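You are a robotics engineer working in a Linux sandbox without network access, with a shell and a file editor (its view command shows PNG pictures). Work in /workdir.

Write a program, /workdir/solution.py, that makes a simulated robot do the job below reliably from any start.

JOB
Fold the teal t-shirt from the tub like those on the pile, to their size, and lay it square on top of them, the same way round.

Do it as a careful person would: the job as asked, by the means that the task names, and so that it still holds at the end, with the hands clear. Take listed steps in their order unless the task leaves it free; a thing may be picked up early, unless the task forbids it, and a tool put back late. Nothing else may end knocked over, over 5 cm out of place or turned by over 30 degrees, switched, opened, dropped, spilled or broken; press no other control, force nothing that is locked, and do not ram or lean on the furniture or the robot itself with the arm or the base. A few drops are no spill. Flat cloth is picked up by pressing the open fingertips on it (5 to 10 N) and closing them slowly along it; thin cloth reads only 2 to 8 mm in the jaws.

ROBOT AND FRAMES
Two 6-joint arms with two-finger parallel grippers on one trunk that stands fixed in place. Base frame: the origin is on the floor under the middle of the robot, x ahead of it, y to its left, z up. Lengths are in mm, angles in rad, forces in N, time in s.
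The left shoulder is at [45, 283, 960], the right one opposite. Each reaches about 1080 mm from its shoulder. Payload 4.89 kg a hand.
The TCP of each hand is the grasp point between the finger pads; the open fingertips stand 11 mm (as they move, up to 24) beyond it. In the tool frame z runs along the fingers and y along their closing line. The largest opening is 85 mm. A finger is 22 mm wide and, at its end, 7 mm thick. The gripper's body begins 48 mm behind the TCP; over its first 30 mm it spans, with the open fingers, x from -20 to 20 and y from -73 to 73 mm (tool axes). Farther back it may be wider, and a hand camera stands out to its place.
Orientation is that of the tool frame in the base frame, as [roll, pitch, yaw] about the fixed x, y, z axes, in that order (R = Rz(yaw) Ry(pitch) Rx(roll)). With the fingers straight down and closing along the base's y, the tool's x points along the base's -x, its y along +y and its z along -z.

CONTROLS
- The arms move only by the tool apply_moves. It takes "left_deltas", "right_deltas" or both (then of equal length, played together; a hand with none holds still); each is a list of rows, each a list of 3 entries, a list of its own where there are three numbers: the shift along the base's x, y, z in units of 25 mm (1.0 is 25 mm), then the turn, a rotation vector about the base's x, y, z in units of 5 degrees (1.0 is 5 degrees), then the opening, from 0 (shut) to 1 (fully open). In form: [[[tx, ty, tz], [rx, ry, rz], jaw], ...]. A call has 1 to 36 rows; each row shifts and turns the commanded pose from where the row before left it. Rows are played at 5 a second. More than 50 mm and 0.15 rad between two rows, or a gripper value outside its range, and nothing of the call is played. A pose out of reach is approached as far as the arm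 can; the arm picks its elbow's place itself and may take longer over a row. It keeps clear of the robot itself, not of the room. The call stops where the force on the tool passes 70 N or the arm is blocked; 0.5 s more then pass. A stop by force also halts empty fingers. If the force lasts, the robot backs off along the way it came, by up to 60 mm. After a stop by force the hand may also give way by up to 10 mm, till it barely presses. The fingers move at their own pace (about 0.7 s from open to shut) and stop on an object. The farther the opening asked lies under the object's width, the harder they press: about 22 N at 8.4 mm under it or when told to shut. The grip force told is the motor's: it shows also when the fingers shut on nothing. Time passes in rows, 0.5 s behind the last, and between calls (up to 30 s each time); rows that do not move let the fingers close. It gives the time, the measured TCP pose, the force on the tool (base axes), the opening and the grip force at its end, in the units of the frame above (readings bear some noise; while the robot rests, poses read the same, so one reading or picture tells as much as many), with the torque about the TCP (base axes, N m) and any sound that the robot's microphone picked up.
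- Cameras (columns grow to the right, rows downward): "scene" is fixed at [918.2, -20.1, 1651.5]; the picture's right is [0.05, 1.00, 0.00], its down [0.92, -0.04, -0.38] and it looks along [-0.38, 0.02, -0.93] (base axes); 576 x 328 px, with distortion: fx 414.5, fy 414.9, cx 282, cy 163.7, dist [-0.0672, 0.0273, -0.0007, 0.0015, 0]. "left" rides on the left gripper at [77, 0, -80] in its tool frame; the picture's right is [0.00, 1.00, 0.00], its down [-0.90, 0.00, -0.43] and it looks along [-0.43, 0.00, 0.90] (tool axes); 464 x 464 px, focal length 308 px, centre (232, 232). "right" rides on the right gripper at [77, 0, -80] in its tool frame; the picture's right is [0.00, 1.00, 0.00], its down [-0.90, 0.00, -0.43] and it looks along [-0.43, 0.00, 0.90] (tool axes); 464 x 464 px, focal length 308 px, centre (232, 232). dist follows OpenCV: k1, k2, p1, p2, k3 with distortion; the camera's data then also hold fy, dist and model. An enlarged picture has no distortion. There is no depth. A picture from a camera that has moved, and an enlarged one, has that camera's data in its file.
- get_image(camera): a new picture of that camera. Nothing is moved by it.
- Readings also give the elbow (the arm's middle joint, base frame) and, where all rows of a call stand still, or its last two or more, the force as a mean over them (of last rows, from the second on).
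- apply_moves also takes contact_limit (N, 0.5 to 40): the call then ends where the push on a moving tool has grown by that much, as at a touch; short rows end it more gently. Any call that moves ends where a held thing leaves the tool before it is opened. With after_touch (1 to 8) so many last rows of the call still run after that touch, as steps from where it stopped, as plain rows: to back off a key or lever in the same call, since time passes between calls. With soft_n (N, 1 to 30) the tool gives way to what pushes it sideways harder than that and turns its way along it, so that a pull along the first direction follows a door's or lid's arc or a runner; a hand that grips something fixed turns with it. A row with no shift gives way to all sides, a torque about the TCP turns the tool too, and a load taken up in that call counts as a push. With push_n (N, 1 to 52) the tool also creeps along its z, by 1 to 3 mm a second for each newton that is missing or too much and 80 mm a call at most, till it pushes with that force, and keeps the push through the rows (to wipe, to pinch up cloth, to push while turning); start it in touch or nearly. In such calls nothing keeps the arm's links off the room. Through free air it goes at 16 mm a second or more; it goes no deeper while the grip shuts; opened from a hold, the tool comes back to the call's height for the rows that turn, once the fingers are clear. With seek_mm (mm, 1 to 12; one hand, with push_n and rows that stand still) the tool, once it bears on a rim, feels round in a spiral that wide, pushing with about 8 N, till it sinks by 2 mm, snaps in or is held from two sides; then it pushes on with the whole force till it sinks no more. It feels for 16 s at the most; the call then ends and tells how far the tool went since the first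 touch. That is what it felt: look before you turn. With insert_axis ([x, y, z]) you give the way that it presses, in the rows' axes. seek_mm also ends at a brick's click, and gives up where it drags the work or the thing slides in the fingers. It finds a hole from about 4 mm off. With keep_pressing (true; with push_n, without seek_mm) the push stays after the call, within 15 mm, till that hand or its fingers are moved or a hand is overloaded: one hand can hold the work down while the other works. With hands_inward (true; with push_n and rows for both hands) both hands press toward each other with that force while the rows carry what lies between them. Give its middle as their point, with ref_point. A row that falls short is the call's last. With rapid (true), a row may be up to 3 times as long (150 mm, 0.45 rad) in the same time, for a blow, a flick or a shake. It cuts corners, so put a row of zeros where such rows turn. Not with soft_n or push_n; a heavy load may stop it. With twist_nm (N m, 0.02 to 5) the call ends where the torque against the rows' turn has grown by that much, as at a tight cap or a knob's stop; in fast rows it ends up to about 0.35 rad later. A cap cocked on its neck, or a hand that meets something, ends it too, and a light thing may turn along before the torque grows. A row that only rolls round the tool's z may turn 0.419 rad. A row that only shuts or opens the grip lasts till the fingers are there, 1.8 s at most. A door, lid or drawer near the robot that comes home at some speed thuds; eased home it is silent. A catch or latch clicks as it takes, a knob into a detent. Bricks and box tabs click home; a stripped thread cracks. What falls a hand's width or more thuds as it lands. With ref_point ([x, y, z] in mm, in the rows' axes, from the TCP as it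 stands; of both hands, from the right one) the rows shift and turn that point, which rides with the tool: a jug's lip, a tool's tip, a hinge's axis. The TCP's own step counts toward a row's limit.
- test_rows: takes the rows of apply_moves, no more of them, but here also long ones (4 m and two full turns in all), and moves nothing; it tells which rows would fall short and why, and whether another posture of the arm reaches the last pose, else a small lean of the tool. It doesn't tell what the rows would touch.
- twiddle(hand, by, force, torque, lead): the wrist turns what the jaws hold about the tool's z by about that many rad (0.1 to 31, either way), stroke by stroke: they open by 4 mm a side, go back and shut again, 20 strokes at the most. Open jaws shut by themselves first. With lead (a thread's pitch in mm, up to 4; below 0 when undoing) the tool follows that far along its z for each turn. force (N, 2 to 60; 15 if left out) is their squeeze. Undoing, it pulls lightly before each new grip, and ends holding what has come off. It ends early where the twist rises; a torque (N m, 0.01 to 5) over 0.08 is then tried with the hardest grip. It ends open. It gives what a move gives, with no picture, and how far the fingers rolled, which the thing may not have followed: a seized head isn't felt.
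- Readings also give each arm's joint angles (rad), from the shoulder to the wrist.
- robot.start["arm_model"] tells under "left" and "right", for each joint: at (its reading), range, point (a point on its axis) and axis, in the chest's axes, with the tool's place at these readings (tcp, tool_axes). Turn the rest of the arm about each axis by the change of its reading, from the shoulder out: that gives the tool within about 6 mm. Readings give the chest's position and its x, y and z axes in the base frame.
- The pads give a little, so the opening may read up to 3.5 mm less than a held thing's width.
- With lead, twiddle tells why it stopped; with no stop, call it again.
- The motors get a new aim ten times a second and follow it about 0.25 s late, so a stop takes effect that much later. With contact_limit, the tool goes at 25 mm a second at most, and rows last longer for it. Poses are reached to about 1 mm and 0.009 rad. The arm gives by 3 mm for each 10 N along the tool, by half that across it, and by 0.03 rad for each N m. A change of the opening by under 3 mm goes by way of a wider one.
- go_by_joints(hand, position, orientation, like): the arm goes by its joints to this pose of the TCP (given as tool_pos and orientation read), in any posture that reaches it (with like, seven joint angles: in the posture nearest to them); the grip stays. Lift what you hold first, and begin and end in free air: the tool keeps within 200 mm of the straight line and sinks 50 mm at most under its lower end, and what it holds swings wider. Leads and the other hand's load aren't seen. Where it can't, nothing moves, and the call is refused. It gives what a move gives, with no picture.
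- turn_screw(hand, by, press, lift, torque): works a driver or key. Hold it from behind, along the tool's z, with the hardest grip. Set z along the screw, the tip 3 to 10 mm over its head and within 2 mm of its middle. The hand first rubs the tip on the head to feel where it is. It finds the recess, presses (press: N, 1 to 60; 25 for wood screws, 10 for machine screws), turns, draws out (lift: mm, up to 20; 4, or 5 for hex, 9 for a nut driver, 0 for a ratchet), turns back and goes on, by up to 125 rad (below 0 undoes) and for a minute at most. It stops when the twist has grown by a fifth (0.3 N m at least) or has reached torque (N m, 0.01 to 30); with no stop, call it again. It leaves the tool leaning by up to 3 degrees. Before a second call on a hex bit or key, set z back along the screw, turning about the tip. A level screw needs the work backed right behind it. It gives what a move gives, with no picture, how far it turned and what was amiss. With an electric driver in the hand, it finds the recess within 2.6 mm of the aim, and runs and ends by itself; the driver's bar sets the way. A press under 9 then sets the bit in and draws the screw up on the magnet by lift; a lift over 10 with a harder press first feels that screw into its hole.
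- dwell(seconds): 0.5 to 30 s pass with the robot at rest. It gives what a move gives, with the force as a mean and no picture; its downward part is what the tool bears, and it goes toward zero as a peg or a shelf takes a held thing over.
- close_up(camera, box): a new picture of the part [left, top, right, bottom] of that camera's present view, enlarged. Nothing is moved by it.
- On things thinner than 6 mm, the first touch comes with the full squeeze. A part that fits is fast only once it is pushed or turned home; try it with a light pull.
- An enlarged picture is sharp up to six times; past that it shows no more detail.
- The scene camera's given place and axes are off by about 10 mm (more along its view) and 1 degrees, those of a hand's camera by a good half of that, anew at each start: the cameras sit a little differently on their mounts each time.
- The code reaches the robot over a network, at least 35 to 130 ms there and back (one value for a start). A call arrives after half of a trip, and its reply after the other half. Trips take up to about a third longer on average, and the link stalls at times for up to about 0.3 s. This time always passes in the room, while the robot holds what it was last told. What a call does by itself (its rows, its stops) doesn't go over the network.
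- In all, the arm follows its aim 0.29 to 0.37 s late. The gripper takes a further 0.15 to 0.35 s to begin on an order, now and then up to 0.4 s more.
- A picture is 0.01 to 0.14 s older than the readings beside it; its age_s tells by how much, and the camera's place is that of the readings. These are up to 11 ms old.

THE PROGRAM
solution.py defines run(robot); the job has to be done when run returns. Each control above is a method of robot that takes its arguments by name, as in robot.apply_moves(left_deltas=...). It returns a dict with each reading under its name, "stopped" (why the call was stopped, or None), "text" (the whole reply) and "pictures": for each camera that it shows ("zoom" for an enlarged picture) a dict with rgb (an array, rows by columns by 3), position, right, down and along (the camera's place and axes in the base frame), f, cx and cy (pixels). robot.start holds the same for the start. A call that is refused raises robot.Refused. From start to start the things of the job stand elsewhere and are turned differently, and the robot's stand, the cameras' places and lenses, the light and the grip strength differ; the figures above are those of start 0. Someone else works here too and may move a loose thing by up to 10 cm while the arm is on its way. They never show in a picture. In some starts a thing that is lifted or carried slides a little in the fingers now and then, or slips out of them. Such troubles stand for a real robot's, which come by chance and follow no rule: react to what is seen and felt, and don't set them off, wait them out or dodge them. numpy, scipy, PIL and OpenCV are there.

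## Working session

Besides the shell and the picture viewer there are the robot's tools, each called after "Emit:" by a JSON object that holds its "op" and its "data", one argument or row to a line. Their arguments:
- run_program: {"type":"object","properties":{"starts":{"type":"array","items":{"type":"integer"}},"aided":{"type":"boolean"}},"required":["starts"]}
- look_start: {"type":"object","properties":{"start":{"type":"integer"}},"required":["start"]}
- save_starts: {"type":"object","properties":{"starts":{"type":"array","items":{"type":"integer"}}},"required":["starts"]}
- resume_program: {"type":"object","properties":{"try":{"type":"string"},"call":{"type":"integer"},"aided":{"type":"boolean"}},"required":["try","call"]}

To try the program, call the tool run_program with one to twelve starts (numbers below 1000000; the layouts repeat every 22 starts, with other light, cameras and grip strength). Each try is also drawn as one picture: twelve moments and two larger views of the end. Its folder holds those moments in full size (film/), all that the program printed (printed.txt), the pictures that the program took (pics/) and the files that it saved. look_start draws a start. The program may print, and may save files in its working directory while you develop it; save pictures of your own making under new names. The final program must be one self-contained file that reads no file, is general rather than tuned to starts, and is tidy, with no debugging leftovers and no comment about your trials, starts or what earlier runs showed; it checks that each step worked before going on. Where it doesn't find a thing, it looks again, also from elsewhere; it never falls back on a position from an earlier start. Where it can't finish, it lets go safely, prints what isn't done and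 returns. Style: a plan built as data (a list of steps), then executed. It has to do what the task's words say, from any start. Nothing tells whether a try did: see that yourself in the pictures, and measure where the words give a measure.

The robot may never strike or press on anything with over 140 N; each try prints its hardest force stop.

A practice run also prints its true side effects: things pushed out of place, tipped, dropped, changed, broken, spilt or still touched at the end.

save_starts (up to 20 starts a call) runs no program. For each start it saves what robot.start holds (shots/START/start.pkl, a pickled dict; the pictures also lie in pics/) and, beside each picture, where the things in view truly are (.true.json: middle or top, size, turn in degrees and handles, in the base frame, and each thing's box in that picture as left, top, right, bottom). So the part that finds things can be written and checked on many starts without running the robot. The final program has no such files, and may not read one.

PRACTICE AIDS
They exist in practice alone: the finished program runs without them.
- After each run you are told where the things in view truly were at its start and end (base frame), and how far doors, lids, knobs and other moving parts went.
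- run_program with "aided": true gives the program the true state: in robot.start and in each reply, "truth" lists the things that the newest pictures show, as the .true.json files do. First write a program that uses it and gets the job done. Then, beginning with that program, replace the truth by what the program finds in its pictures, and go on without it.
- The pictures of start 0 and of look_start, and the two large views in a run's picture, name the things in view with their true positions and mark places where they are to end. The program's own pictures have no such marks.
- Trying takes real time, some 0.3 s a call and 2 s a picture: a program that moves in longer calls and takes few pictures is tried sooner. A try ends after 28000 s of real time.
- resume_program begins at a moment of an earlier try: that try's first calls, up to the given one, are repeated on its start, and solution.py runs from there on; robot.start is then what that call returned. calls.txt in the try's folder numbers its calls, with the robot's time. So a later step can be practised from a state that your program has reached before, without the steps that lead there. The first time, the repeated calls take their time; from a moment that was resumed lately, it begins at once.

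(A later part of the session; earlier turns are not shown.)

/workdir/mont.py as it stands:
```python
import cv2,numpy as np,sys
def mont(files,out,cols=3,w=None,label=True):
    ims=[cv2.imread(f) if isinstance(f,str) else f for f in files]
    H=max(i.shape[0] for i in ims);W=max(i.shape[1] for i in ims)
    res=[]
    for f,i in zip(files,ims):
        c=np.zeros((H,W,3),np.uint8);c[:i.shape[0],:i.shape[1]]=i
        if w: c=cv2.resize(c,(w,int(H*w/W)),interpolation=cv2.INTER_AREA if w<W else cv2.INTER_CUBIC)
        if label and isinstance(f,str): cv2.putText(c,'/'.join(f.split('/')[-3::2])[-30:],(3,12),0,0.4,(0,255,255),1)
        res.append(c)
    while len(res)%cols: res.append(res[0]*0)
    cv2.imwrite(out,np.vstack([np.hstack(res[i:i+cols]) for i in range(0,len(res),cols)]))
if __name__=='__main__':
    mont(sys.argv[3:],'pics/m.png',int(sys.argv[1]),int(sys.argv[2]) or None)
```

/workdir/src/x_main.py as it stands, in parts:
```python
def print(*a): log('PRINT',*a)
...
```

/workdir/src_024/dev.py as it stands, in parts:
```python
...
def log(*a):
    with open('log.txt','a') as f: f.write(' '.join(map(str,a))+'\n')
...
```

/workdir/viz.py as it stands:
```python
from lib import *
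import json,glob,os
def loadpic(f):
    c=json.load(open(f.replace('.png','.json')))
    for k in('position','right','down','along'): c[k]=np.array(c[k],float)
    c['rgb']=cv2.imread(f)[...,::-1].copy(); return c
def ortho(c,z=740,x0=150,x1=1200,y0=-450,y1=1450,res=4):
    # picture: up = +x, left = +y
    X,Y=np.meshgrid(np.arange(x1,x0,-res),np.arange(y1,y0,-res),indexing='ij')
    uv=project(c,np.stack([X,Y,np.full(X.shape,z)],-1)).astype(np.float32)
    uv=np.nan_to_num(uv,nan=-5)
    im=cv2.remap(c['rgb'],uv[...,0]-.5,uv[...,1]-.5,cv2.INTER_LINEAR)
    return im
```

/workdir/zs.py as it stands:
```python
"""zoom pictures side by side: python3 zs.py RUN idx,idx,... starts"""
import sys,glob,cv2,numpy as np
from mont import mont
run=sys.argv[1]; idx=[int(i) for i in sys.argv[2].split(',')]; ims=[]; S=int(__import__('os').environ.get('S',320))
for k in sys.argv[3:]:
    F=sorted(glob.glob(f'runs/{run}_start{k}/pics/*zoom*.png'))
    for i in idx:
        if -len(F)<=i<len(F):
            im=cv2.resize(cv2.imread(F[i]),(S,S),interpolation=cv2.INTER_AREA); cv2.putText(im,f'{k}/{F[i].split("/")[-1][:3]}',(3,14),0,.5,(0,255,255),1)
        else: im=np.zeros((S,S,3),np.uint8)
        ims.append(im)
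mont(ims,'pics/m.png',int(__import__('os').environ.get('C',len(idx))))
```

View /workdir/pics/m.png

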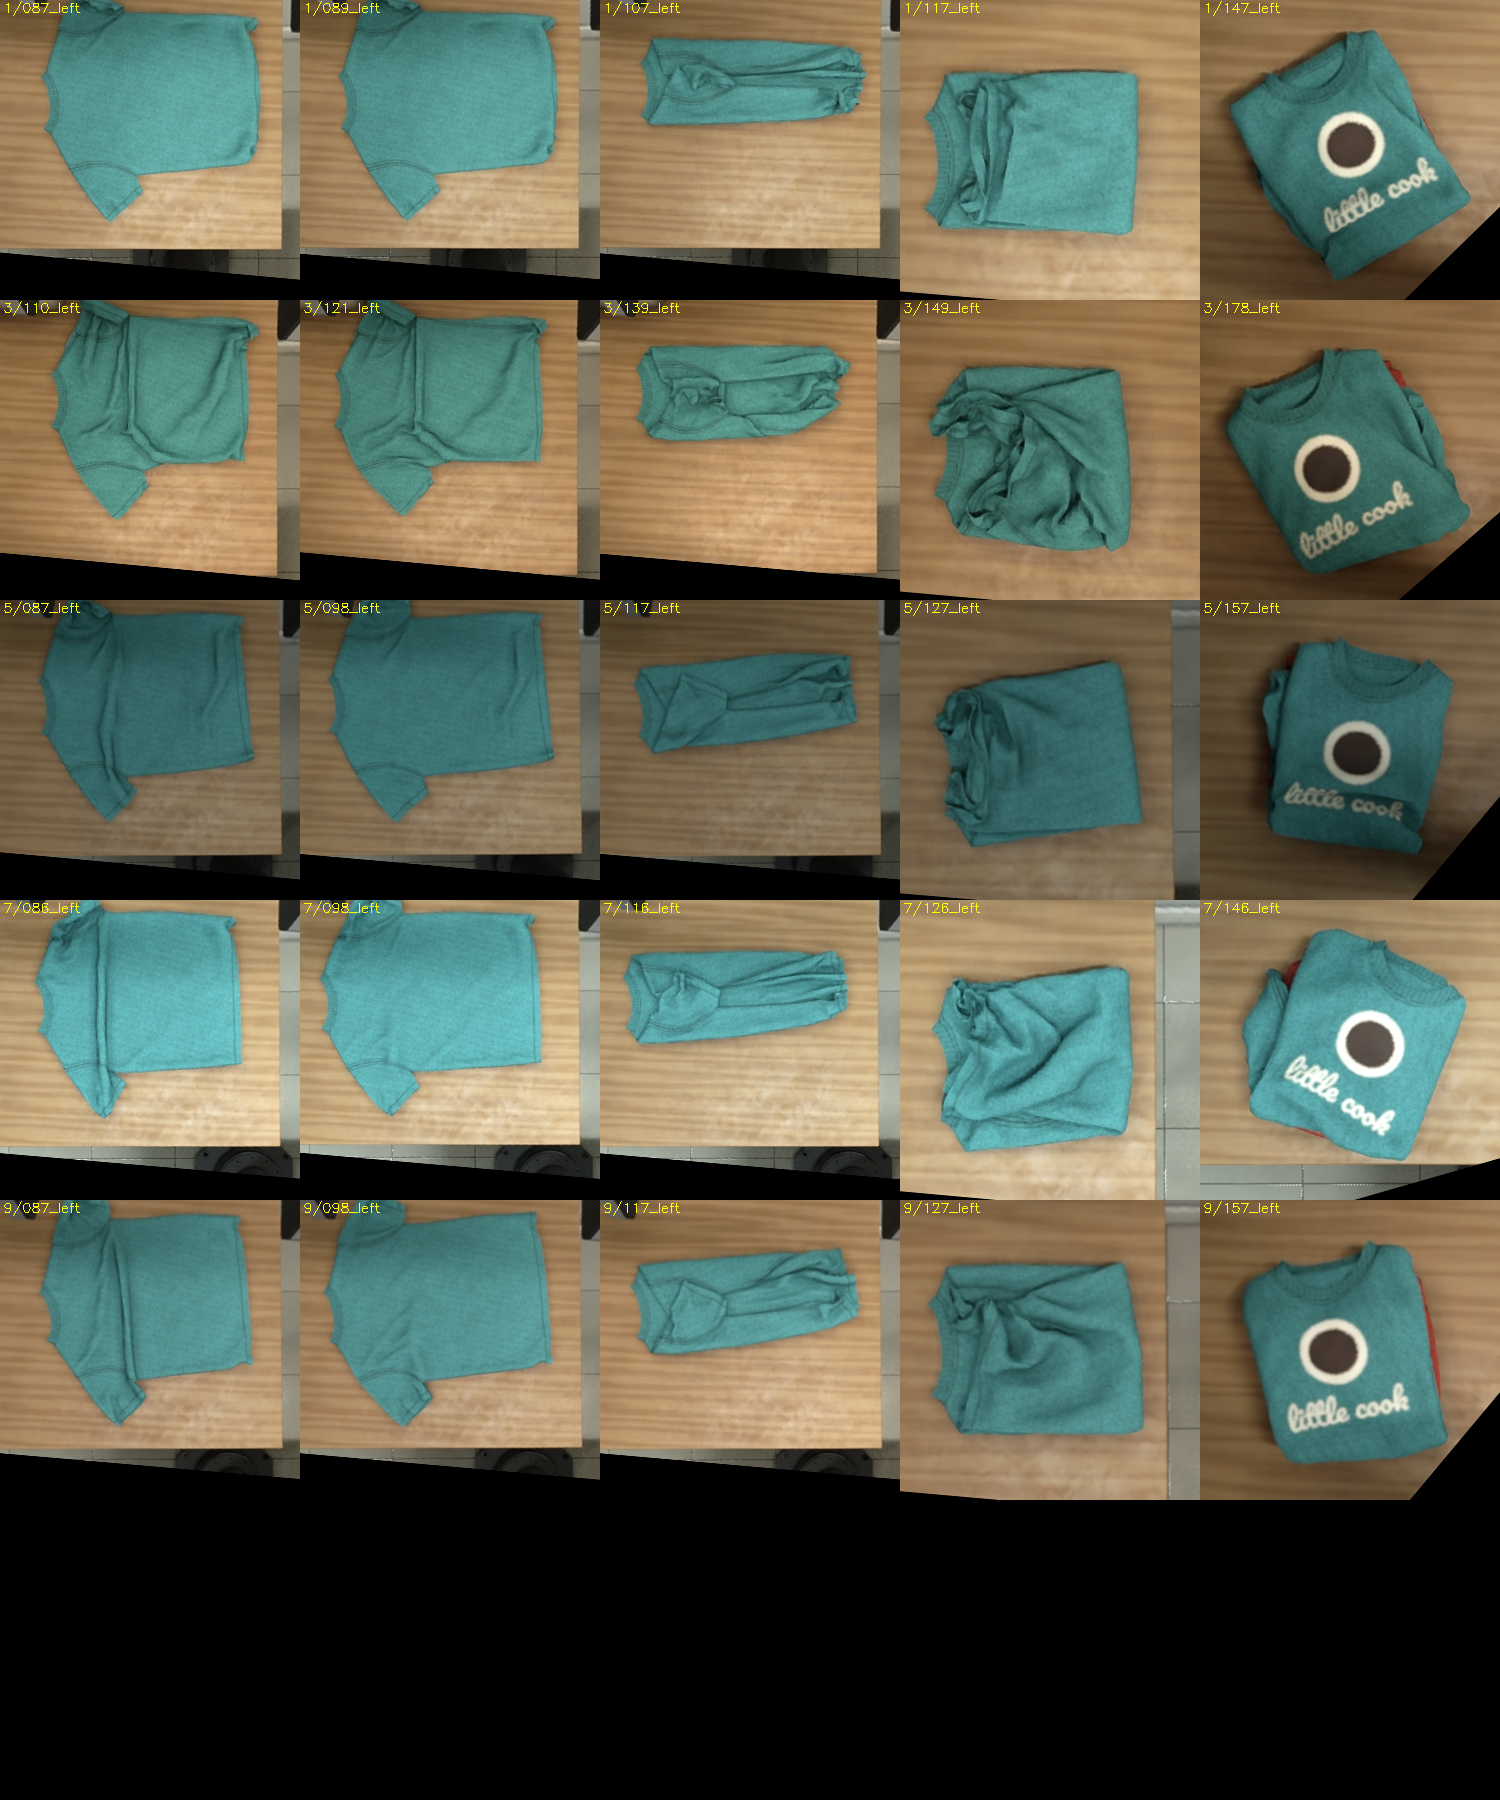

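```bash
cd /workdir; for k in 1 5 7 9 3; do echo == $k; awk '/^STAGE fold the shirt in half/{f=1} /^STAGE bring/{f=0} f' runs/025_start$k/log.txt | cut -c1-260 | sed 's/real=[0-9]* //'; done
```

```text
== 1
STAGE fold the shirt in half t 196.1
#85 t=200.1 n=14 l=[668,-81,818] F=[0,0,-1] w=41.9 r=[557,-77,818] F=[0,-1,0] w=42.5  ([[663,-81,763],[535,-57,766],[589,263,768],[585,295,753],[591,366,742]],791,0.45)
#86 t=201.5 n=3 l=[668,-80,773] F=[0,0,1] w=42.4 r=[558,-78,772] F=[1,0,0] w=42.5  ([[664,-81,759],[537,-42,753],[589,263,768],[585,295,753],[591,366,742]],783,0.45)
#87 t=209.4 n=7 push_n l=[668,-80,772] F=[1,-1,7] w=4.5 r=[559,-77,770] F=[-1,2,8] w=4.8  ([[660,-81,754],[544,-58,755],[587,252,768],[583,284,753],[589,355,742]],783,0.44)
#88 t=214.0 n=19 l=[669,262,785] F=[0,0,0] w=3.0 r=[542,252,785] F=[1,-1,2] w=4.8  ([[663,254,769],[526,254,753],[593,210,757],[592,237,745],[596,304,742]],787,0.26)
#89 t=216.5 n=6 l=[669,294,900] F=[0,0,0] w=34.4 r=[540,282,901] F=[0,-1,-1] w=33.5  ([[665,270,770],[526,257,755],[593,208,760],[591,237,749],[596,304,742]],790,0.26)
#90 t=219.7 n=12 l=[645,161,1116] F=[1,1,0] w=85.4 r=[430,-404,1102] F=[0,1,0] w=33.5  ([[665,270,770],[526,257,755],[593,208,760],[591,237,749],[596,304,742]],790,0.26)
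#91 pic left
PACKET [610,184] way 89.4 237x184 out 11 extent [250. 192.] -100:-95/97 -70:-95/93 -35:-94/92 0:-92/92 35:-92/91 70:-91/91 100:-91/91
GATE the folded shirt has not the pile' [-0.28  0.67  0.63 -0.28  0.48] 
== 5
STAGE fold the shirt in half t 230.4
#93 t=234.5 n=14 l=[670,138,818] F=[-1,0,1] w=42.9 r=[548,128,817] F=[0,0,0] w=43.2  ([[670,133,765],[592,132,758],[629,487,766],[579,479,759],[569,580,742]],783,0.47)
#94 t=235.8 n=3 l=[670,139,774] F=[1,0,1] w=43.1 r=[543,126,774] F=[0,0,0] w=43.2  ([[679,133,756],[587,130,761],[629,487,766],[579,479,759],[568,580,742]],774,0.47)
#95 t=239.5 n=7 push_n l=[670,139,769] F=[1,0,7] w=3.6 r=[546,126,768] F=[0,0,9] w=3.9  ([[685,142,760],[584,127,768],[630,474,766],[580,465,759],[569,567,742]],776,0.46)
#96 t=245.0 n=24 l=[654,309,786] F=[0,-1,1] w=3.6 r=[526,298,783] F=[0,0,0] w=3.2  ([[668,316,775],[564,302,780],[648,250,749],[593,230,758],[582,327,742]],793,0.24)
#97 t=247.4 n=6 l=[654,337,901] F=[0,0,0] w=33.7 r=[520,326,901] F=[0,0,0] w=33.5  ([[648,342,750],[560,327,756],[648,249,750],[593,229,758],[582,327,742]],789,0.24)
#98 t=250.3 n=11 l=[637,196,1119] F=[-1,0,-1] w=84.7 r=[428,-203,1104] F=[0,-1,0] w=33.5  ([[648,342,750],[560,327,756],[648,249,750],[593,229,758],[582,327,742]],789,0.24)
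#99 pic left
PACKET [596,217] way 98.6 222x190 out 12 extent [236. 196.] -100:-97/98 -70:-97/95 -35:-95/96 0:-96/95 35:-97/95 70:-92/96 100:-88/94
GATE the folded shirt has not the pile' [ 0.23  0.49  0.22 -0.22  0.5 ] 
== 7
STAGE fold the shirt in half t 224.7
#93 t=227.5 n=8 l=[754,253,820] F=[0,-1,0] w=42.2 r=[632,242,818] F=[0,0,1] w=42.5  ([[763,258,749],[667,239,764],[710,587,771],[670,587,752],[662,700,742]],781,0.47)
#94 t=228.8 n=3 l=[756,253,772] F=[0,-1,2] w=42.2 r=[631,243,770] F=[0,-1,0] w=42.7  ([[768,263,742],[659,235,759],[710,587,771],[670,587,752],[662,700,742]],781,0.48)
#95 t=233.3 n=7 push_n l=[756,252,770] F=[0,1,6] w=4.3 r=[633,244,768] F=[-2,1,9] w=3.6  ([[764,244,742],[656,242,767],[710,570,771],[669,570,752],[659,684,742]],781,0.47)
#96 t=239.0 n=25 l=[748,390,785] F=[0,0,0] w=4.0 r=[608,373,784] F=[0,-1,0] w=3.2  ([[762,372,767],[630,374,785],[711,307,754],[671,298,752],[660,409,742]],800,0.25)
#97 t=241.7 n=7 l=[748,421,901] F=[1,0,0] w=34.0 r=[607,398,898] F=[0,0,1] w=34.3  ([[769,384,774],[634,412,746],[712,306,755],[671,297,752],[660,409,742]],800,0.25)
#98 t=244.9 n=8 l=[724,276,1116] F=[0,0,0] w=85.1 r=[430,-106,1105] F=[0,0,0] w=34.3  ([[769,384,774],[634,412,746],[712,306,755],[671,297,752],[660,409,742]],800,0.25)
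#99 pic left
PACKET [676,298] way 94.7 225x198 out 9 extent [237. 207.] -100:-104/92 -70:-103/96 -35:-100/98 0:-98/100 35:-97/100 70:-98/101 100:-96/99
GATE the folded shirt has not the pile' [0.08 0.15 0.31 0.14 0.39] 
== 9
STAGE fold the shirt in half t 216.7
#93 t=220.6 n=14 l=[756,152,820] F=[0,0,0] w=43.3 r=[628,120,817] F=[0,1,-1] w=42.8  ([[778,140,747],[679,144,756],[699,481,762],[607,477,748],[643,581,742]],775,0.49)
#94 t=221.9 n=3 l=[755,153,772] F=[1,0,1] w=43.3 r=[626,122,774] F=[0,0,0] w=42.8  ([[782,138,755],[678,143,756],[699,481,762],[607,477,748],[643,581,742]],776,0.49)
#95 t=230.3 n=7 push_n l=[755,152,769] F=[1,1,6] w=3.7 r=[628,122,768] F=[0,1,8] w=3.4  ([[777,146,753],[677,135,761],[701,464,761],[608,460,748],[644,565,742]],777,0.48)
#96 t=235.8 n=24 l=[742,286,785] F=[0,0,0] w=3.7 r=[597,289,784] F=[0,0,-1] w=3.4  ([[766,282,770],[645,279,750],[738,236,747],[644,230,748],[690,328,742]],795,0.27)
#97 t=238.5 n=7 l=[740,316,901] F=[-1,0,0] w=34.1 r=[592,317,900] F=[0,1,0] w=34.0  ([[764,311,761],[644,277,749],[738,234,749],[644,229,748],[690,328,742]],792,0.27)
#98 t=241.5 n=12 l=[719,190,1114] F=[0,0,0] w=85.3 r=[430,-206,1102] F=[0,0,0] w=34.0  ([[764,311,761],[644,277,749],[738,234,749],[644,229,748],[690,328,742]],792,0.27)
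#99 pic left
PACKET [689,207] way 90.7 236x198 out 12 extent [249. 202.] -100:-100/100 -70:-98/100 -35:-99/100 0:-99/99 35:-101/99 70:-100/98 100:-100/94
GATE the folded shirt has not the pile' [-0.29  0.19  0.63 -0.03  0.48] 
== 3
STAGE fold the shirt in half t 268.1
#113 t=271.7 n=12 l=[555,-92,820] F=[0,1,1] w=42.5 r=[670,-99,815] F=[0,0,1] w=43.0  ([[621,-109,746],[561,-74,755],[560,210,774],[577,258,753],[584,321,742]],786,0.46)
#114 t=272.9 n=3 l=[552,-91,772] F=[-1,0,1] w=42.5 r=[675,-100,772] F=[0,-1,1] w=43.0  ([[620,-108,746],[559,-72,747],[560,210,774],[577,258,753],[584,321,742]],786,0.46)
#115 t=277.2 n=7 push_n l=[552,-90,770] F=[-1,1,7] w=3.3 r=[674,-100,768] F=[1,2,7] w=4.8  ([[625,-115,743],[563,-90,745],[561,199,774],[580,247,753],[587,312,742]],785,0.45)
#116 t=281.7 n=19 l=[517,219,784] F=[0,-1,0] w=3.3 r=[650,227,786] F=[0,0,0] w=4.5  ([[612,205,762],[528,200,763],[565,170,762],[579,204,749],[591,262,742]],818,0.26)
#117 t=284.6 n=7 l=[516,251,899] F=[-1,0,0] w=34.0 r=[648,253,902] F=[0,0,1] w=34.3  ([[612,254,774],[529,197,762],[565,169,762],[580,204,750],[591,262,742]],818,0.26)
#118 t=287.5 n=11 l=[626,135,1116] F=[0,1,0] w=85.3 r=[433,-457,1103] F=[0,1,0] w=34.3  ([[612,254,774],[529,197,762],[565,169,762],[580,204,750],[591,262,742]],818,0.26)
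#119 pic left
PACKET [584,150] way 90.1 218x208 out 18 extent [238. 216.] -100:-98/108 -70:-104/108 -35:-104/110 0:-106/106 35:-106/100 70:-104/96 100:-90/80
GATE the folded shirt has not the pile' [ 0.42 -0.21  0.26  0.42  0.75] 
```

```bash
cd /workdir; cat t_crease.py; python3 t_crease.py 025; for k in 0 1 2 3 4 5 6 7 8 9 10; do echo $k; grep -h "^FLAT\|^PROFILE" runs/025_start$k/log.txt | sed -n '1,2p;4p'; done
```

```text
"""where the creases come to lie against the true centre line"""
import sys,glob,re,importlib.util,numpy as np
from viz import loadpic
import lib
sp=importlib.util.spec_from_file_location('s','solution.py'); S=importlib.util.module_from_spec(sp); sp.loader.exec_module(S); S.log=lambda *a:None
def prof(c,line,at=(15,120,240,360,400)):
    al,ac=line.local(c.outline).T
    return ' '.join(f"{ac[abs(al-a)<4].min():4.0f}/{ac[abs(al-a)<4].max():3.0f}" if (abs(al-a)<4).any() else '   -/  -' for a in at)
for d in [d for r in sys.argv[1:] for d in sorted(glob.glob(f'runs/{r}_start*'))]:
    F=[f for f in sorted(glob.glob(d+'/pics/*.png')) if '000_' not in f and 'zoom' not in f and 'scene' not in f]; n=-1; tr=None
    views=[S.View(loadpic(f),None) for f in F[:7]]; m=np.zeros(6)
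    for v in views: v.mount=m
    S.calibrate(views,m)
    def cloth(n,z):
        p=loadpic(F[n]); return S.Cloth(S.View(p,m),lib.backproj(p,np.array([232,153.]),z)[:2],z)
    for l in open(d+'/log.txt'):
        if re.match(r'#\d+ pic ',l): n+=1
        g=re.search(r'\((\[\[.*\]\]),',l)
        if g: tr=np.array(eval(g.group(1)))[:,:2]
        if l.startswith('STAGE fold the far'):
            b=S.Body(cloth(n,744.)); c=b.centre_line(); t0=tr; hem=tr[:2].mean(axis=0); T=S.Box(hem,tr[4]-hem)
            loc=T.local(tr); cf=[T.local(b.cloth.tip(b.cuff(s))[0]) for s in(1,-1)]
            print(d[5:].ljust(12),'line at hem %+.0f neck %+.0f'%(-c.local(hem)[1],-c.local(tr[4])[1]),'len %.0f'%loc[4,0],'cuffs',np.round(loc[2:4]).astype(int).tolist(),'picks',np.round(cf).astype(int).tolist(),'flat',prof(b.cloth,T))
        if l.startswith('STAGE fold the near'):
            T1=S.Box(hem,tr[4]-hem); print('   far  neck moved',np.round(T.local(tr[4])-loc[4]).astype(int),prof(cloth(n,746.),T1),'cuffs',np.round(T1.local(tr[2:4])).astype(int).tolist())
        if l.startswith('STAGE fold the shirt in half'):
            T1=S.Box(hem,tr[4]-hem); print('   near neck moved',np.round(T.local(tr[4])-loc[4]).astype(int),prof(cloth(n,746.),T1),'cuffs',np.round(T1.local(tr[2:4])).astype(int).tolist())
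025_start0   line at hem +2 neck +8 len 451 cuffs [[361, 266], [340, -264]] picks [[355, 256], [339, -254]] flat -162/169 -170/181 -172/182 -252/272 -152/203
   far  neck moved [  5 -11]  -54/171  -85/183  -82/184  -80/275  -80/212 cuffs [[363, 269], [319, 34]]
   near neck moved [ 2 -2]  -63/ 87  -90/104  -82/106  -80/100  -79/102 cuffs [[368, -44], [323, 19]]
025_start1   line at hem +3 neck -13 len 450 cuffs [[343, 263], [365, -209]] picks [[338, 251], [361, -229]] flat -156/153 -169/167 -183/169 -244/246 -207/186
   far  neck moved [ -1 -12]  -71/155  -93/170  -99/171 -102/245 -104/183 cuffs [[344, 263], [375, 35]]
   near neck moved [  0 -29]  -85/ 56  -94/ 70 -102/ 74 -106/ 76 -109/ 75 cuffs [[348, 4], [380, 7]]
025_start10  line at hem -4 neck -30 len 442 cuffs [[305, 248], [368, -215]] picks [[300, 234], [364, -230]] flat -165/156 -175/158 -189/157 -244/190 -210/131
   far  neck moved [-3 -7] -100/160 -110/160 -118/159 -123/190 -122/129 cuffs [[306, 249], [366, -5]]
   near neck moved [-6 -8] -113/ 73 -120/ 85 -123/ 72 -124/ 64 -122/ 64 cuffs [[279, -14], [365, -16]]
025_start2   line at hem -4 neck -10 len 456 cuffs [[356, 247], [313, -209]] picks [[353, 240], [335, -222]] flat -168/158 -171/166 -178/167 -222/254 -188/199
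   far  neck moved [ -2 -10]  -97/159 -101/167 -103/171 -106/256 -106/200 cuffs [[354, 252], [328, 8]]
   near neck moved [ -9 -19] -104/ 74 -103/ 91 -105/ 87 -109/ 75 -108/ 76 cuffs [[350, -6], [314, -1]]
025_start3   line at hem +8 neck -5 len 437 cuffs [[317, 250], [355, -217]] picks [[315, 240], [345, -216]] flat -157/158 -160/152 -169/156 -225/212 -131/163
   far  neck moved [ -6 -12]  -81/156  -89/155  -94/200  -99/209  -99/151 cuffs [[316, 254], [368, 25]]
   near neck moved [ -6 -11]  -82/ 54  -90/100  -96/103 -101/103 -101/ 97 cuffs [[322, 29], [369, 10]]
025_start4   line at hem -6 neck -7 len 452 cuffs [[326, 246], [321, -208]] picks [[320, 236], [343, -229]] flat -163/153 -179/163 -184/166 -236/224 -202/174
   far  neck moved [-3 -7]  -62/153  -78/165  -91/169 -101/227 -106/175 cuffs [[329, 248], [349, 42]]
   near neck moved [  4 -20]  -72/ 58  -79/ 79  -90/ 86 -102/ 86 -106/ 86 cuffs [[323, 18], [359, 32]]
025_start5   line at hem -4 neck +5 len 471 cuffs [[360, 260], [352, -237]] picks [[356, 252], [353, -247]] flat -165/162 -174/171 -175/172 -259/268 -222/219
   far  neck moved [-7 -5]  -65/161  -81/171  -87/174  -85/265  -86/211 cuffs [[358, 264], [364, 18]]
   near neck moved [-16   9]  -74/ 79  -88/ 89  -89/ 95  -88/ 90  -89/ 96 cuffs [[357, -51], [353, -1]]
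025_start6   line at hem -6 neck -8 len 447 cuffs [[309, 247], [345, -205]] picks [[307, 237], [356, -225]] flat -171/159 -185/162 -186/164 -238/191 -193/140
   far  neck moved [-1 -5]  -71/158  -89/162 -110/163 -117/196 -116/141 cuffs [[312, 249], [360, -2]]
   near neck moved [ -1 -16]  -87/ 76  -94/ 86 -110/ 79 -118/ 71 -118/ 74 cuffs [[315, -87], [367, -9]]
025_start7   line at hem -6 neck -18 len 464 cuffs [[336, 246], [357, -244]] picks [[336, 239], [355, -248]] flat -172/154 -181/159 -187/162 -262/240 -162/190
   far  neck moved [ -5 -11]  -74/146  -86/152  -95/159 -100/238 -103/183 cuffs [[334, 252], [345, 9]]
   near neck moved [-10  -6]  -92/ 53  -97/ 73 -101/ 87 -104/ 93 -105/ 93 cuffs [[339, -44], [340, -4]]
025_start8   line at hem -12 neck -12 len 452 cuffs [[334, 246], [329, -209]] picks [[333, 241], [354, -229]] flat -172/151 -182/156 -186/165 -243/221 -213/171
   far  neck moved [ -1 -13]  -69/145  -97/155  -99/165 -104/227 -106/176 cuffs [[336, 247], [367, 44]]
   near neck moved [ -3 -15]  -99/ 51 -109/ 69 -102/ 82 -106/ 86 -109/ 86 cuffs [[345, -50], [370, 33]]
025_start9   line at hem +6 neck -9 len 465 cuffs [[350, 255], [350, -258]] picks [[345, 245], [351, -257]] flat -161/170 -169/173 -172/170 -270/252 -189/197
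   far  neck moved [-11 -16]  -54/166  -71/177  -86/178  -95/252  -98/189 cuffs [[347, 260], [365, 62]]
   near neck moved [-18 -10]  -79/ 81  -85/ 95  -92/102  -98/102  -99/ 99 cuffs [[342, -44], [349, 48]]
0
FLAT 15:-163/168 60:-165/173 120:-172/178 180:-175/178 240:-176/178 300:-247/230 360:-245/264 410:-150/169
PROFILE -1 15:-58/168 60:-84/173 120:-92/177 180:-91/178 240:-91/174 300:-91/219 360:-94/260 410:-95/181
PROFILE 1 15:-72/80 60:-94/89 120:-98/94 180:-95/96 240:-93/95 300:-93/91 360:-94/87 410:-92/88
1
FLAT 15:-164/155 60:-169/161 120:-171/166 180:-175/170 240:-177/174 300:-204/260 360:-230/232 410:-180/151
PROFILE -1 15:-80/155 60:-93/159 120:-97/164 180:-101/166 240:-100/168 300:-100/248 360:-102/228 410:-104/147
PROFILE 1 15:-90/50 60:-98/58 120:-104/63 180:-107/65 240:-111/65 300:-113/65 360:-117/65 410:-121/64
2
FLAT 15:-164/162 60:-166/168 120:-167/169 180:-167/171 240:-172/172 300:-200/232 360:-213/255 410:-169/179
PROFILE -1 15:-94/160 60:-96/168 120:-99/169 180:-101/171 240:-102/172 300:-102/228 360:-105/255 410:-105/179
PROFILE 1 15:-98/80 60:-98/92 120:-100/96 180:-103/93 240:-105/87 300:-108/78 360:-110/74 410:-111/73
3
FLAT 15:-159/150 60:-165/150 120:-165/147 180:-162/145 240:-168/154 300:-197/248 360:-227/220 410:-131/156
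PROFILE -1 15:-79/149 60:-91/148 120:-95/147 180:-98/145 240:-100/154 300:-100/242 360:-105/216 410:-105/142
PROFILE 1 15:-75/41 60:-89/70 120:-93/95 180:-96/101 240:-98/100 300:-98/102 360:-101/102 410:-101/95
4
FLAT 15:-157/156 60:-164/162 120:-171/168 180:-175/171 240:-179/171 300:-199/249 360:-226/224 410:-149/159
PROFILE -1 15:-57/156 60:-59/162 120:-75/167 180:-85/171 240:-90/169 300:-96/243 360:-102/226 410:-107/159
PROFILE 1 15:-67/64 60:-67/74 120:-79/78 180:-88/79 240:-96/81 300:-104/77 360:-114/76 410:-121/73
5
FLAT 15:-162/165 60:-168/170 120:-171/172 180:-171/172 240:-175/171 300:-236/226 360:-255/263 410:-173/198
PROFILE -1 15:-62/165 60:-72/169 120:-81/170 180:-87/171 240:-90/169 300:-90/226 360:-93/259 410:-96/190
PROFILE 1 15:-80/75 60:-86/81 120:-91/86 180:-95/90 240:-92/91 300:-92/90 360:-91/84 410:-94/93
6
FLAT 15:-164/165 60:-171/166 120:-178/169 180:-179/172 240:-180/170 300:-200/261 360:-231/201 410:-159/133
PROFILE -1 15:-66/164 60:-65/164 120:-84/167 180:-94/169 240:-103/168 300:-108/257 360:-111/205 410:-113/131
PROFILE 1 15:-74/88 60:-71/94 120:-84/95 180:-94/95 240:-103/88 300:-108/73 360:-114/75 410:-116/77
7
FLAT 15:-163/164 60:-166/166 120:-171/168 180:-175/170 240:-175/171 300:-217/239 360:-251/249 410:-151/185
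PROFILE -1 15:-67/154 60:-68/158 120:-81/160 180:-87/162 240:-91/163 300:-93/237 360:-97/243 410:-99/173
PROFILE 1 15:-87/57 60:-85/69 120:-93/77 180:-95/85 240:-98/89 300:-98/93 360:-100/94 410:-100/95
8
FLAT 15:-159/160 60:-165/163 120:-170/166 180:-175/171 240:-176/174 300:-193/245 360:-230/230 410:-189/160
PROFILE -1 15:-61/154 60:-69/157 120:-90/160 180:-95/163 240:-96/168 300:-97/233 360:-104/240 410:-109/160
PROFILE 1 15:-88/62 60:-89/70 120:-102/77 180:-101/82 240:-100/85 300:-101/86 360:-108/85 410:-114/82
9
FLAT 15:-164/163 60:-167/171 120:-170/171 180:-170/170 240:-169/172 300:-230/241 360:-267/244 410:-182/179
PROFILE -1 15:-59/161 60:-66/170 120:-77/170 180:-86/172 240:-93/172 300:-97/235 360:-102/242 410:-105/164
PROFILE 1 15:-84/77 60:-86/85 120:-89/91 180:-94/96 240:-96/99 300:-97/98 360:-100/100 410:-101/94
10
FLAT 15:-159/165 60:-162/168 120:-163/169 180:-166/172 240:-169/177 300:-197/264 360:-216/201 410:-190/132
PROFILE -1 15:-95/165 60:-98/168 120:-101/169 180:-104/172 240:-105/175 300:-105/262 360:-104/199 410:-101/128
PROFILE 1 15:-104/82 60:-103/93 120:-104/98 180:-107/97 240:-104/90 300:-103/79 360:-100/88 410:-97/91
```

```bash
cd /workdir; S=380 C=4 python3 zs.py 025 0,1 1 5 7 9 0 8 6 4
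```

```text
(no output)
```

View /workdir/pics/m.png

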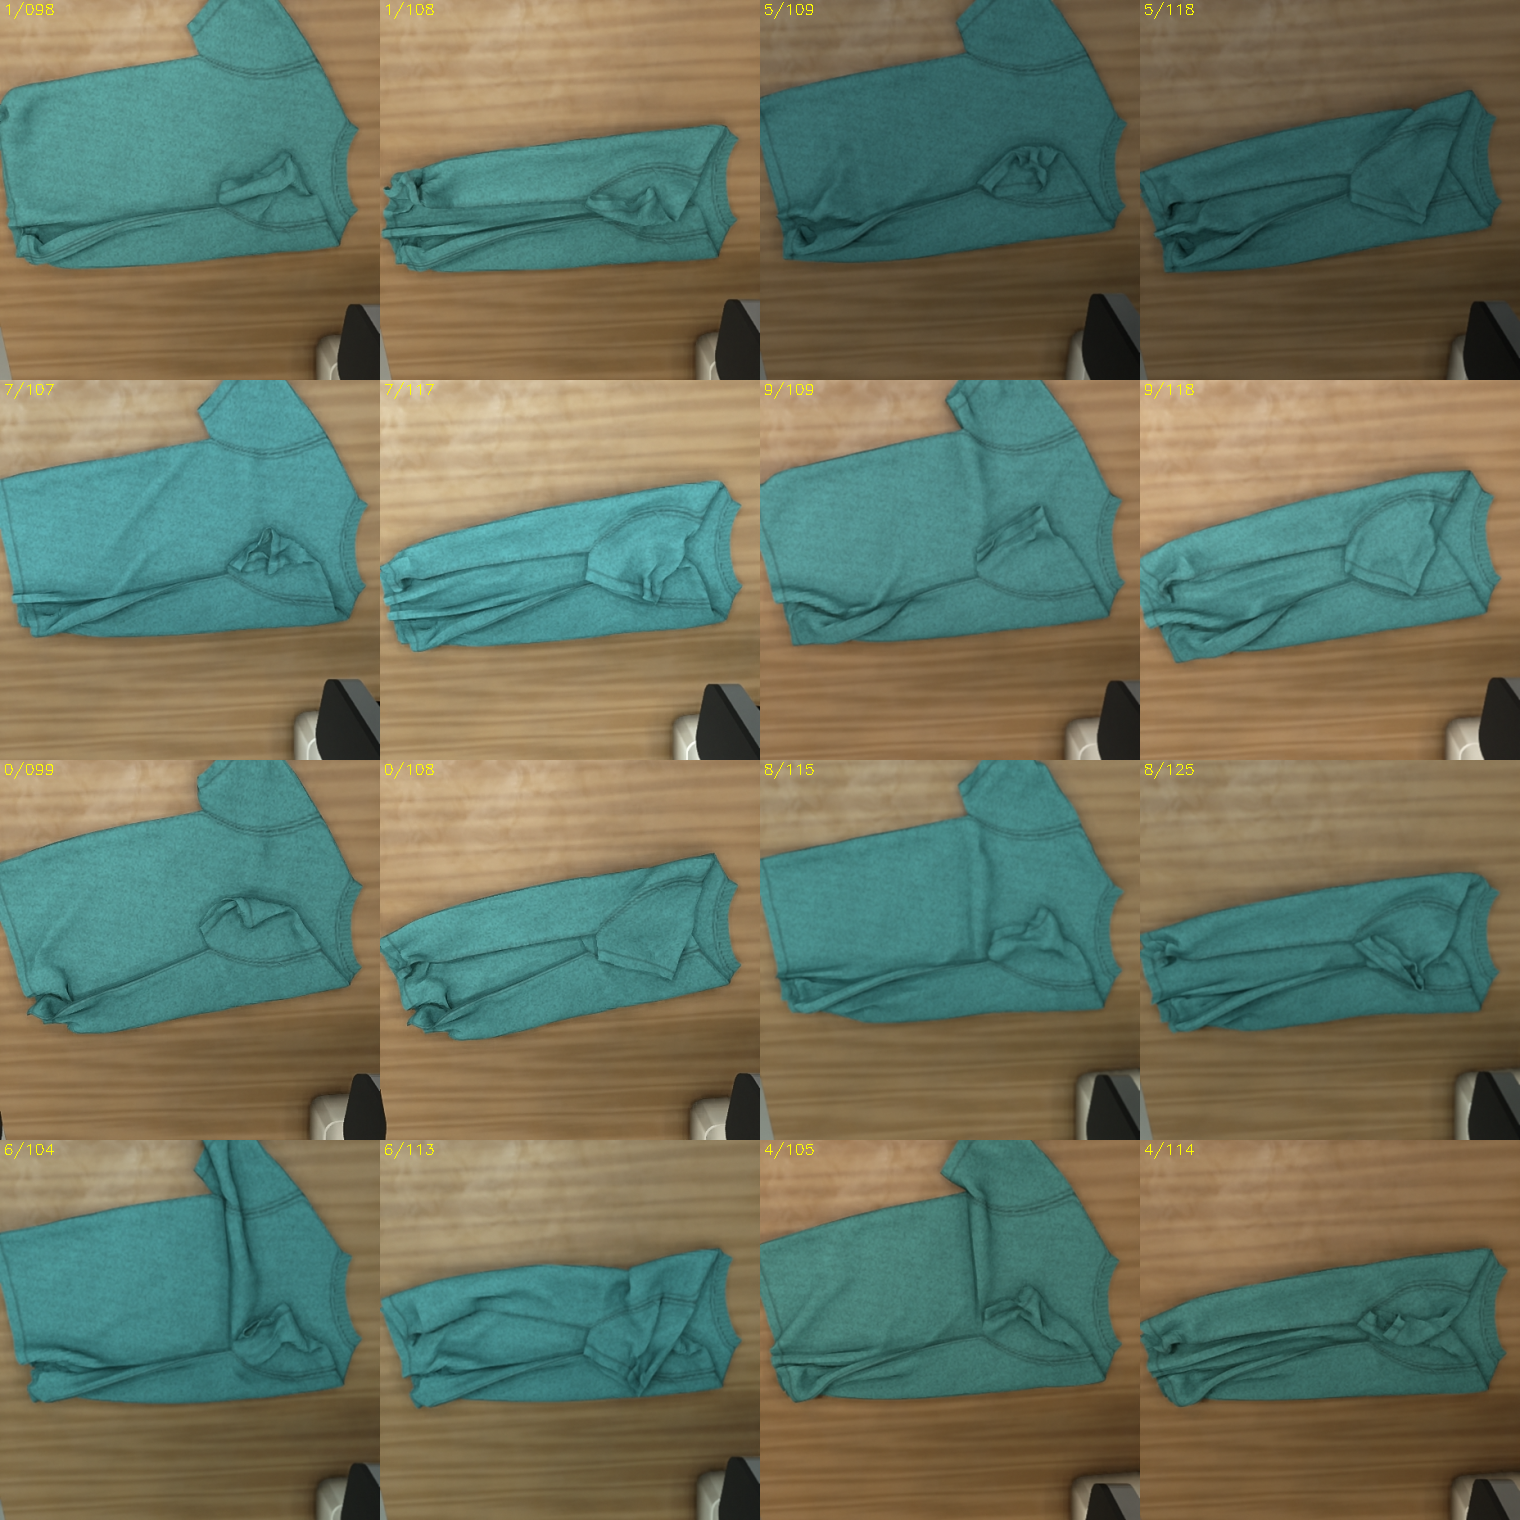

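```bash
cd /workdir; ls runs/025_start9 runs/025_start9/film; grep -h "^TOP" runs/025_start9/log.txt | tail -1; f=$(ls runs/025_start9/pics/*.true.json 2>/dev/null | tail -1); echo $f; [ -n "$f" ] && python3 -c "
import json,sys
for t in json.load(open('$f')) if isinstance(json.load(open('$f')),list) else json.load(open('$f')).values(): print(t)"; python3 - <<'E'
import pickle,glob,json
f=sorted(glob.glob('/workdir/shots/0/pics/*.true.json'))[0]
d=json.load(open(f)); print(json.dumps(d)[:2500])
E
```

```text
runs/025_start9:
calls.txt
film
film.png
log.txt
pics
printed.txt
solution.py

runs/025_start9/film:
00_0s.png
01_19s.png
02_35s.png
03_55s.png
04_80s.png
05_105s.png
06_140s.png
07_165s.png
08_197s.png
09_236s.png
10_281s.png
11_323s.png
TOP [549,1034] way 10.6 244x206 out 12 extent [262. 216.] local [2. 7.] print 1678 [-27.  11.] TRUE [546.0, 1027.0, 797.0] [[429.0, 1095.0, 792.0], [449.0, 914.0, 801.0], [686.0, 964.0, 787.0], [649.0, 1155.0, 773.0]] 820.0 0.29

{"time_s": 0.0, "things": [{"name": "teal t-shirt", "centre": [806.0, 35.0, 777.0], "corners": [[716.0, 11.0, 747.0], [766.0, -80.0, 758.0], [909.0, 88.0, 746.0], [857.0, 141.0, 755.0]], "top_z": 869.0, "own_corners": [[820.0, -47.0, 742.0], [780.0, 31.0, 741.0], [896.0, 85.0, 741.0], [750.0, -40.0, 742.0]], "lies_open": 0.16, "neck": [847.0, 134.0, 742.0], "box": [45, 231, 187, 339]}, {"name": "washing tub", "centre": [479.0, 142.0, 775.0], "size": [240.0, 190.0, 70.0], "yaw": 24.0, "tilt": 0, "foot_top_z": [740.0, 810.0], "box": [30, 0, 276, 183]}]}
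```

```bash
cd /workdir; python3 - <<'E'
import re,glob,numpy as np
for d in sorted(glob.glob('runs/025_start*'))+sorted(glob.glob('runs/024_start*')):
    L=open(d+'/log.txt').read().split('\n'); out=[]
    for i,l in enumerate(L):
        if l.startswith('STAGE fold the far'): out.append('flat '+[m for m in L[:i] if m.startswith('BODY')][-1].split()[6])
        if l.startswith('STAGE fold the shirt in'): out.append('strip '+[m for m in L[:i] if m.startswith('BODY')][-1].split()[6])
        if l.startswith('PACKET') and not out[-1].startswith('pk'): out.append('pk '+re.search(r'(\S+) out \d+ extent \[(.*?)\]',l).group(0))
        if l.startswith('TOP') and not out[-1].startswith('top'): out.append('top '+re.search(r'(\S+) out \d+ extent \[(.*?)\]',l).group(0))
    print(d[5:],*out,sep=' | ')
E
```

```text
025_start0 | flat 465x347 | strip 470x192 | pk 224x183 out 13 extent [239. 191.] | top 234x207 out 24 extent [247. 236.]
025_start1 | flat 468x337 | strip 478x166 | pk 237x184 out 11 extent [250. 192.] | top 248x203 out 8 extent [257. 216.]
025_start10 | flat 456x333 | strip 467x203 | pk 224x196 out 12 extent [236. 214.] | top 236x210 out 9 extent [248. 223.]
025_start11
025_start2 | flat 468x336 | strip 461x196 | pk 215x195 out 13 extent [230. 205.] | top 229x198 out 9 extent [238. 211.]
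025_start3 | flat 448x312 | strip 445x194 | pk 218x208 out 18 extent [238. 216.] | top 241x220 out 11 extent [263. 235.]
025_start4 | flat 460x338 | strip 482x161 | pk 228x188 out 12 extent [242. 190.] | top 240x205 out 16 extent [250. 226.]
025_start5 | flat 479x341 | strip 476x178 | pk 222x190 out 12 extent [236. 196.] | top 230x204 out 20 extent [246. 226.]
025_start6 | flat 460x345 | strip 461x185 | pk 225x189 out 17 extent [244. 196.] | top 242x204 out 8 extent [254. 217.]
025_start7 | flat 478x339 | strip 481x174 | pk 225x198 out 9 extent [237. 207.] | top 237x225 out 19 extent [255. 246.]
025_start8 | flat 467x338 | strip 478x178 | pk 222x199 out 11 extent [239. 212.] | top 236x212 out 7 extent [242. 224.]
025_start9 | flat 479x339 | strip 481x181 | pk 236x198 out 12 extent [249. 202.] | top 245x203 out 10 extent [264. 217.]
024_start34 | flat 455x329 | strip 452x184 | pk 215x199 out 15 extent [233. 205.] | top 231x194 out 10 extent [251. 212.]
024_start35 | flat 448x337 | strip 458x194 | pk 221x214 out 19 extent [240. 222.] | top 238x227 out 9 extent [246. 240.]
024_start41 | flat 469x320 | strip 464x191 | pk 213x207 out 18 extent [233. 216.] | top 229x215 out 11 extent [243. 224.]
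024_start42 | flat 454x346 | strip 476x199 | pk 221x201 out 11 extent [234. 205.] | top 234x217 out 8 extent [243. 228.]
024_start43 | flat 455x347 | strip 470x202 | pk 224x208 out 9 extent [236. 214.] | top 235x215 out 14 extent [252. 238.]
024_start44 | flat 466x341 | strip 475x197 | pk 231x200 out 11 extent [248. 206.] | flat 457x345 | strip 480x189 | pk 229x196 out 15 extent [247. 202.] | top 245x206 out 7 extent [255. 214.]
024_start45 | flat 445x342 | strip 451x194 | pk 213x201 out 11 extent [228. 211.] | top 220x209 out 10 extent [233. 224.]
024_start47 | flat 464x345 | strip 489x183 | pk 230x195 out 16 extent [247. 200.] | top 244x204 out 8 extent [253. 218.]
024_start49 | flat 439x343 | strip 466x196 | pk 218x198 out 13 extent [232. 213.] | top 238x216 out 15 extent [255. 239.]
024_start51 | flat 468x348 | strip 481x180 | pk 226x210 out 11 extent [239. 216.] | top 242x210 out 12 extent [259. 221.]
024_start52 | flat 455x346 | strip 489x178 | pk 242x194 out 16 extent [261. 206.] | flat 444x314 | strip 458x177 | pk 217x206 out 15 extent [239. 213.] | top 238x211 out 9 extent [254. 221.]
024_start53 | flat 448x332 | strip 464x190 | pk 222x206 out 14 extent [238. 218.] | top 236x219 out 17 extent [256. 238.]
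```

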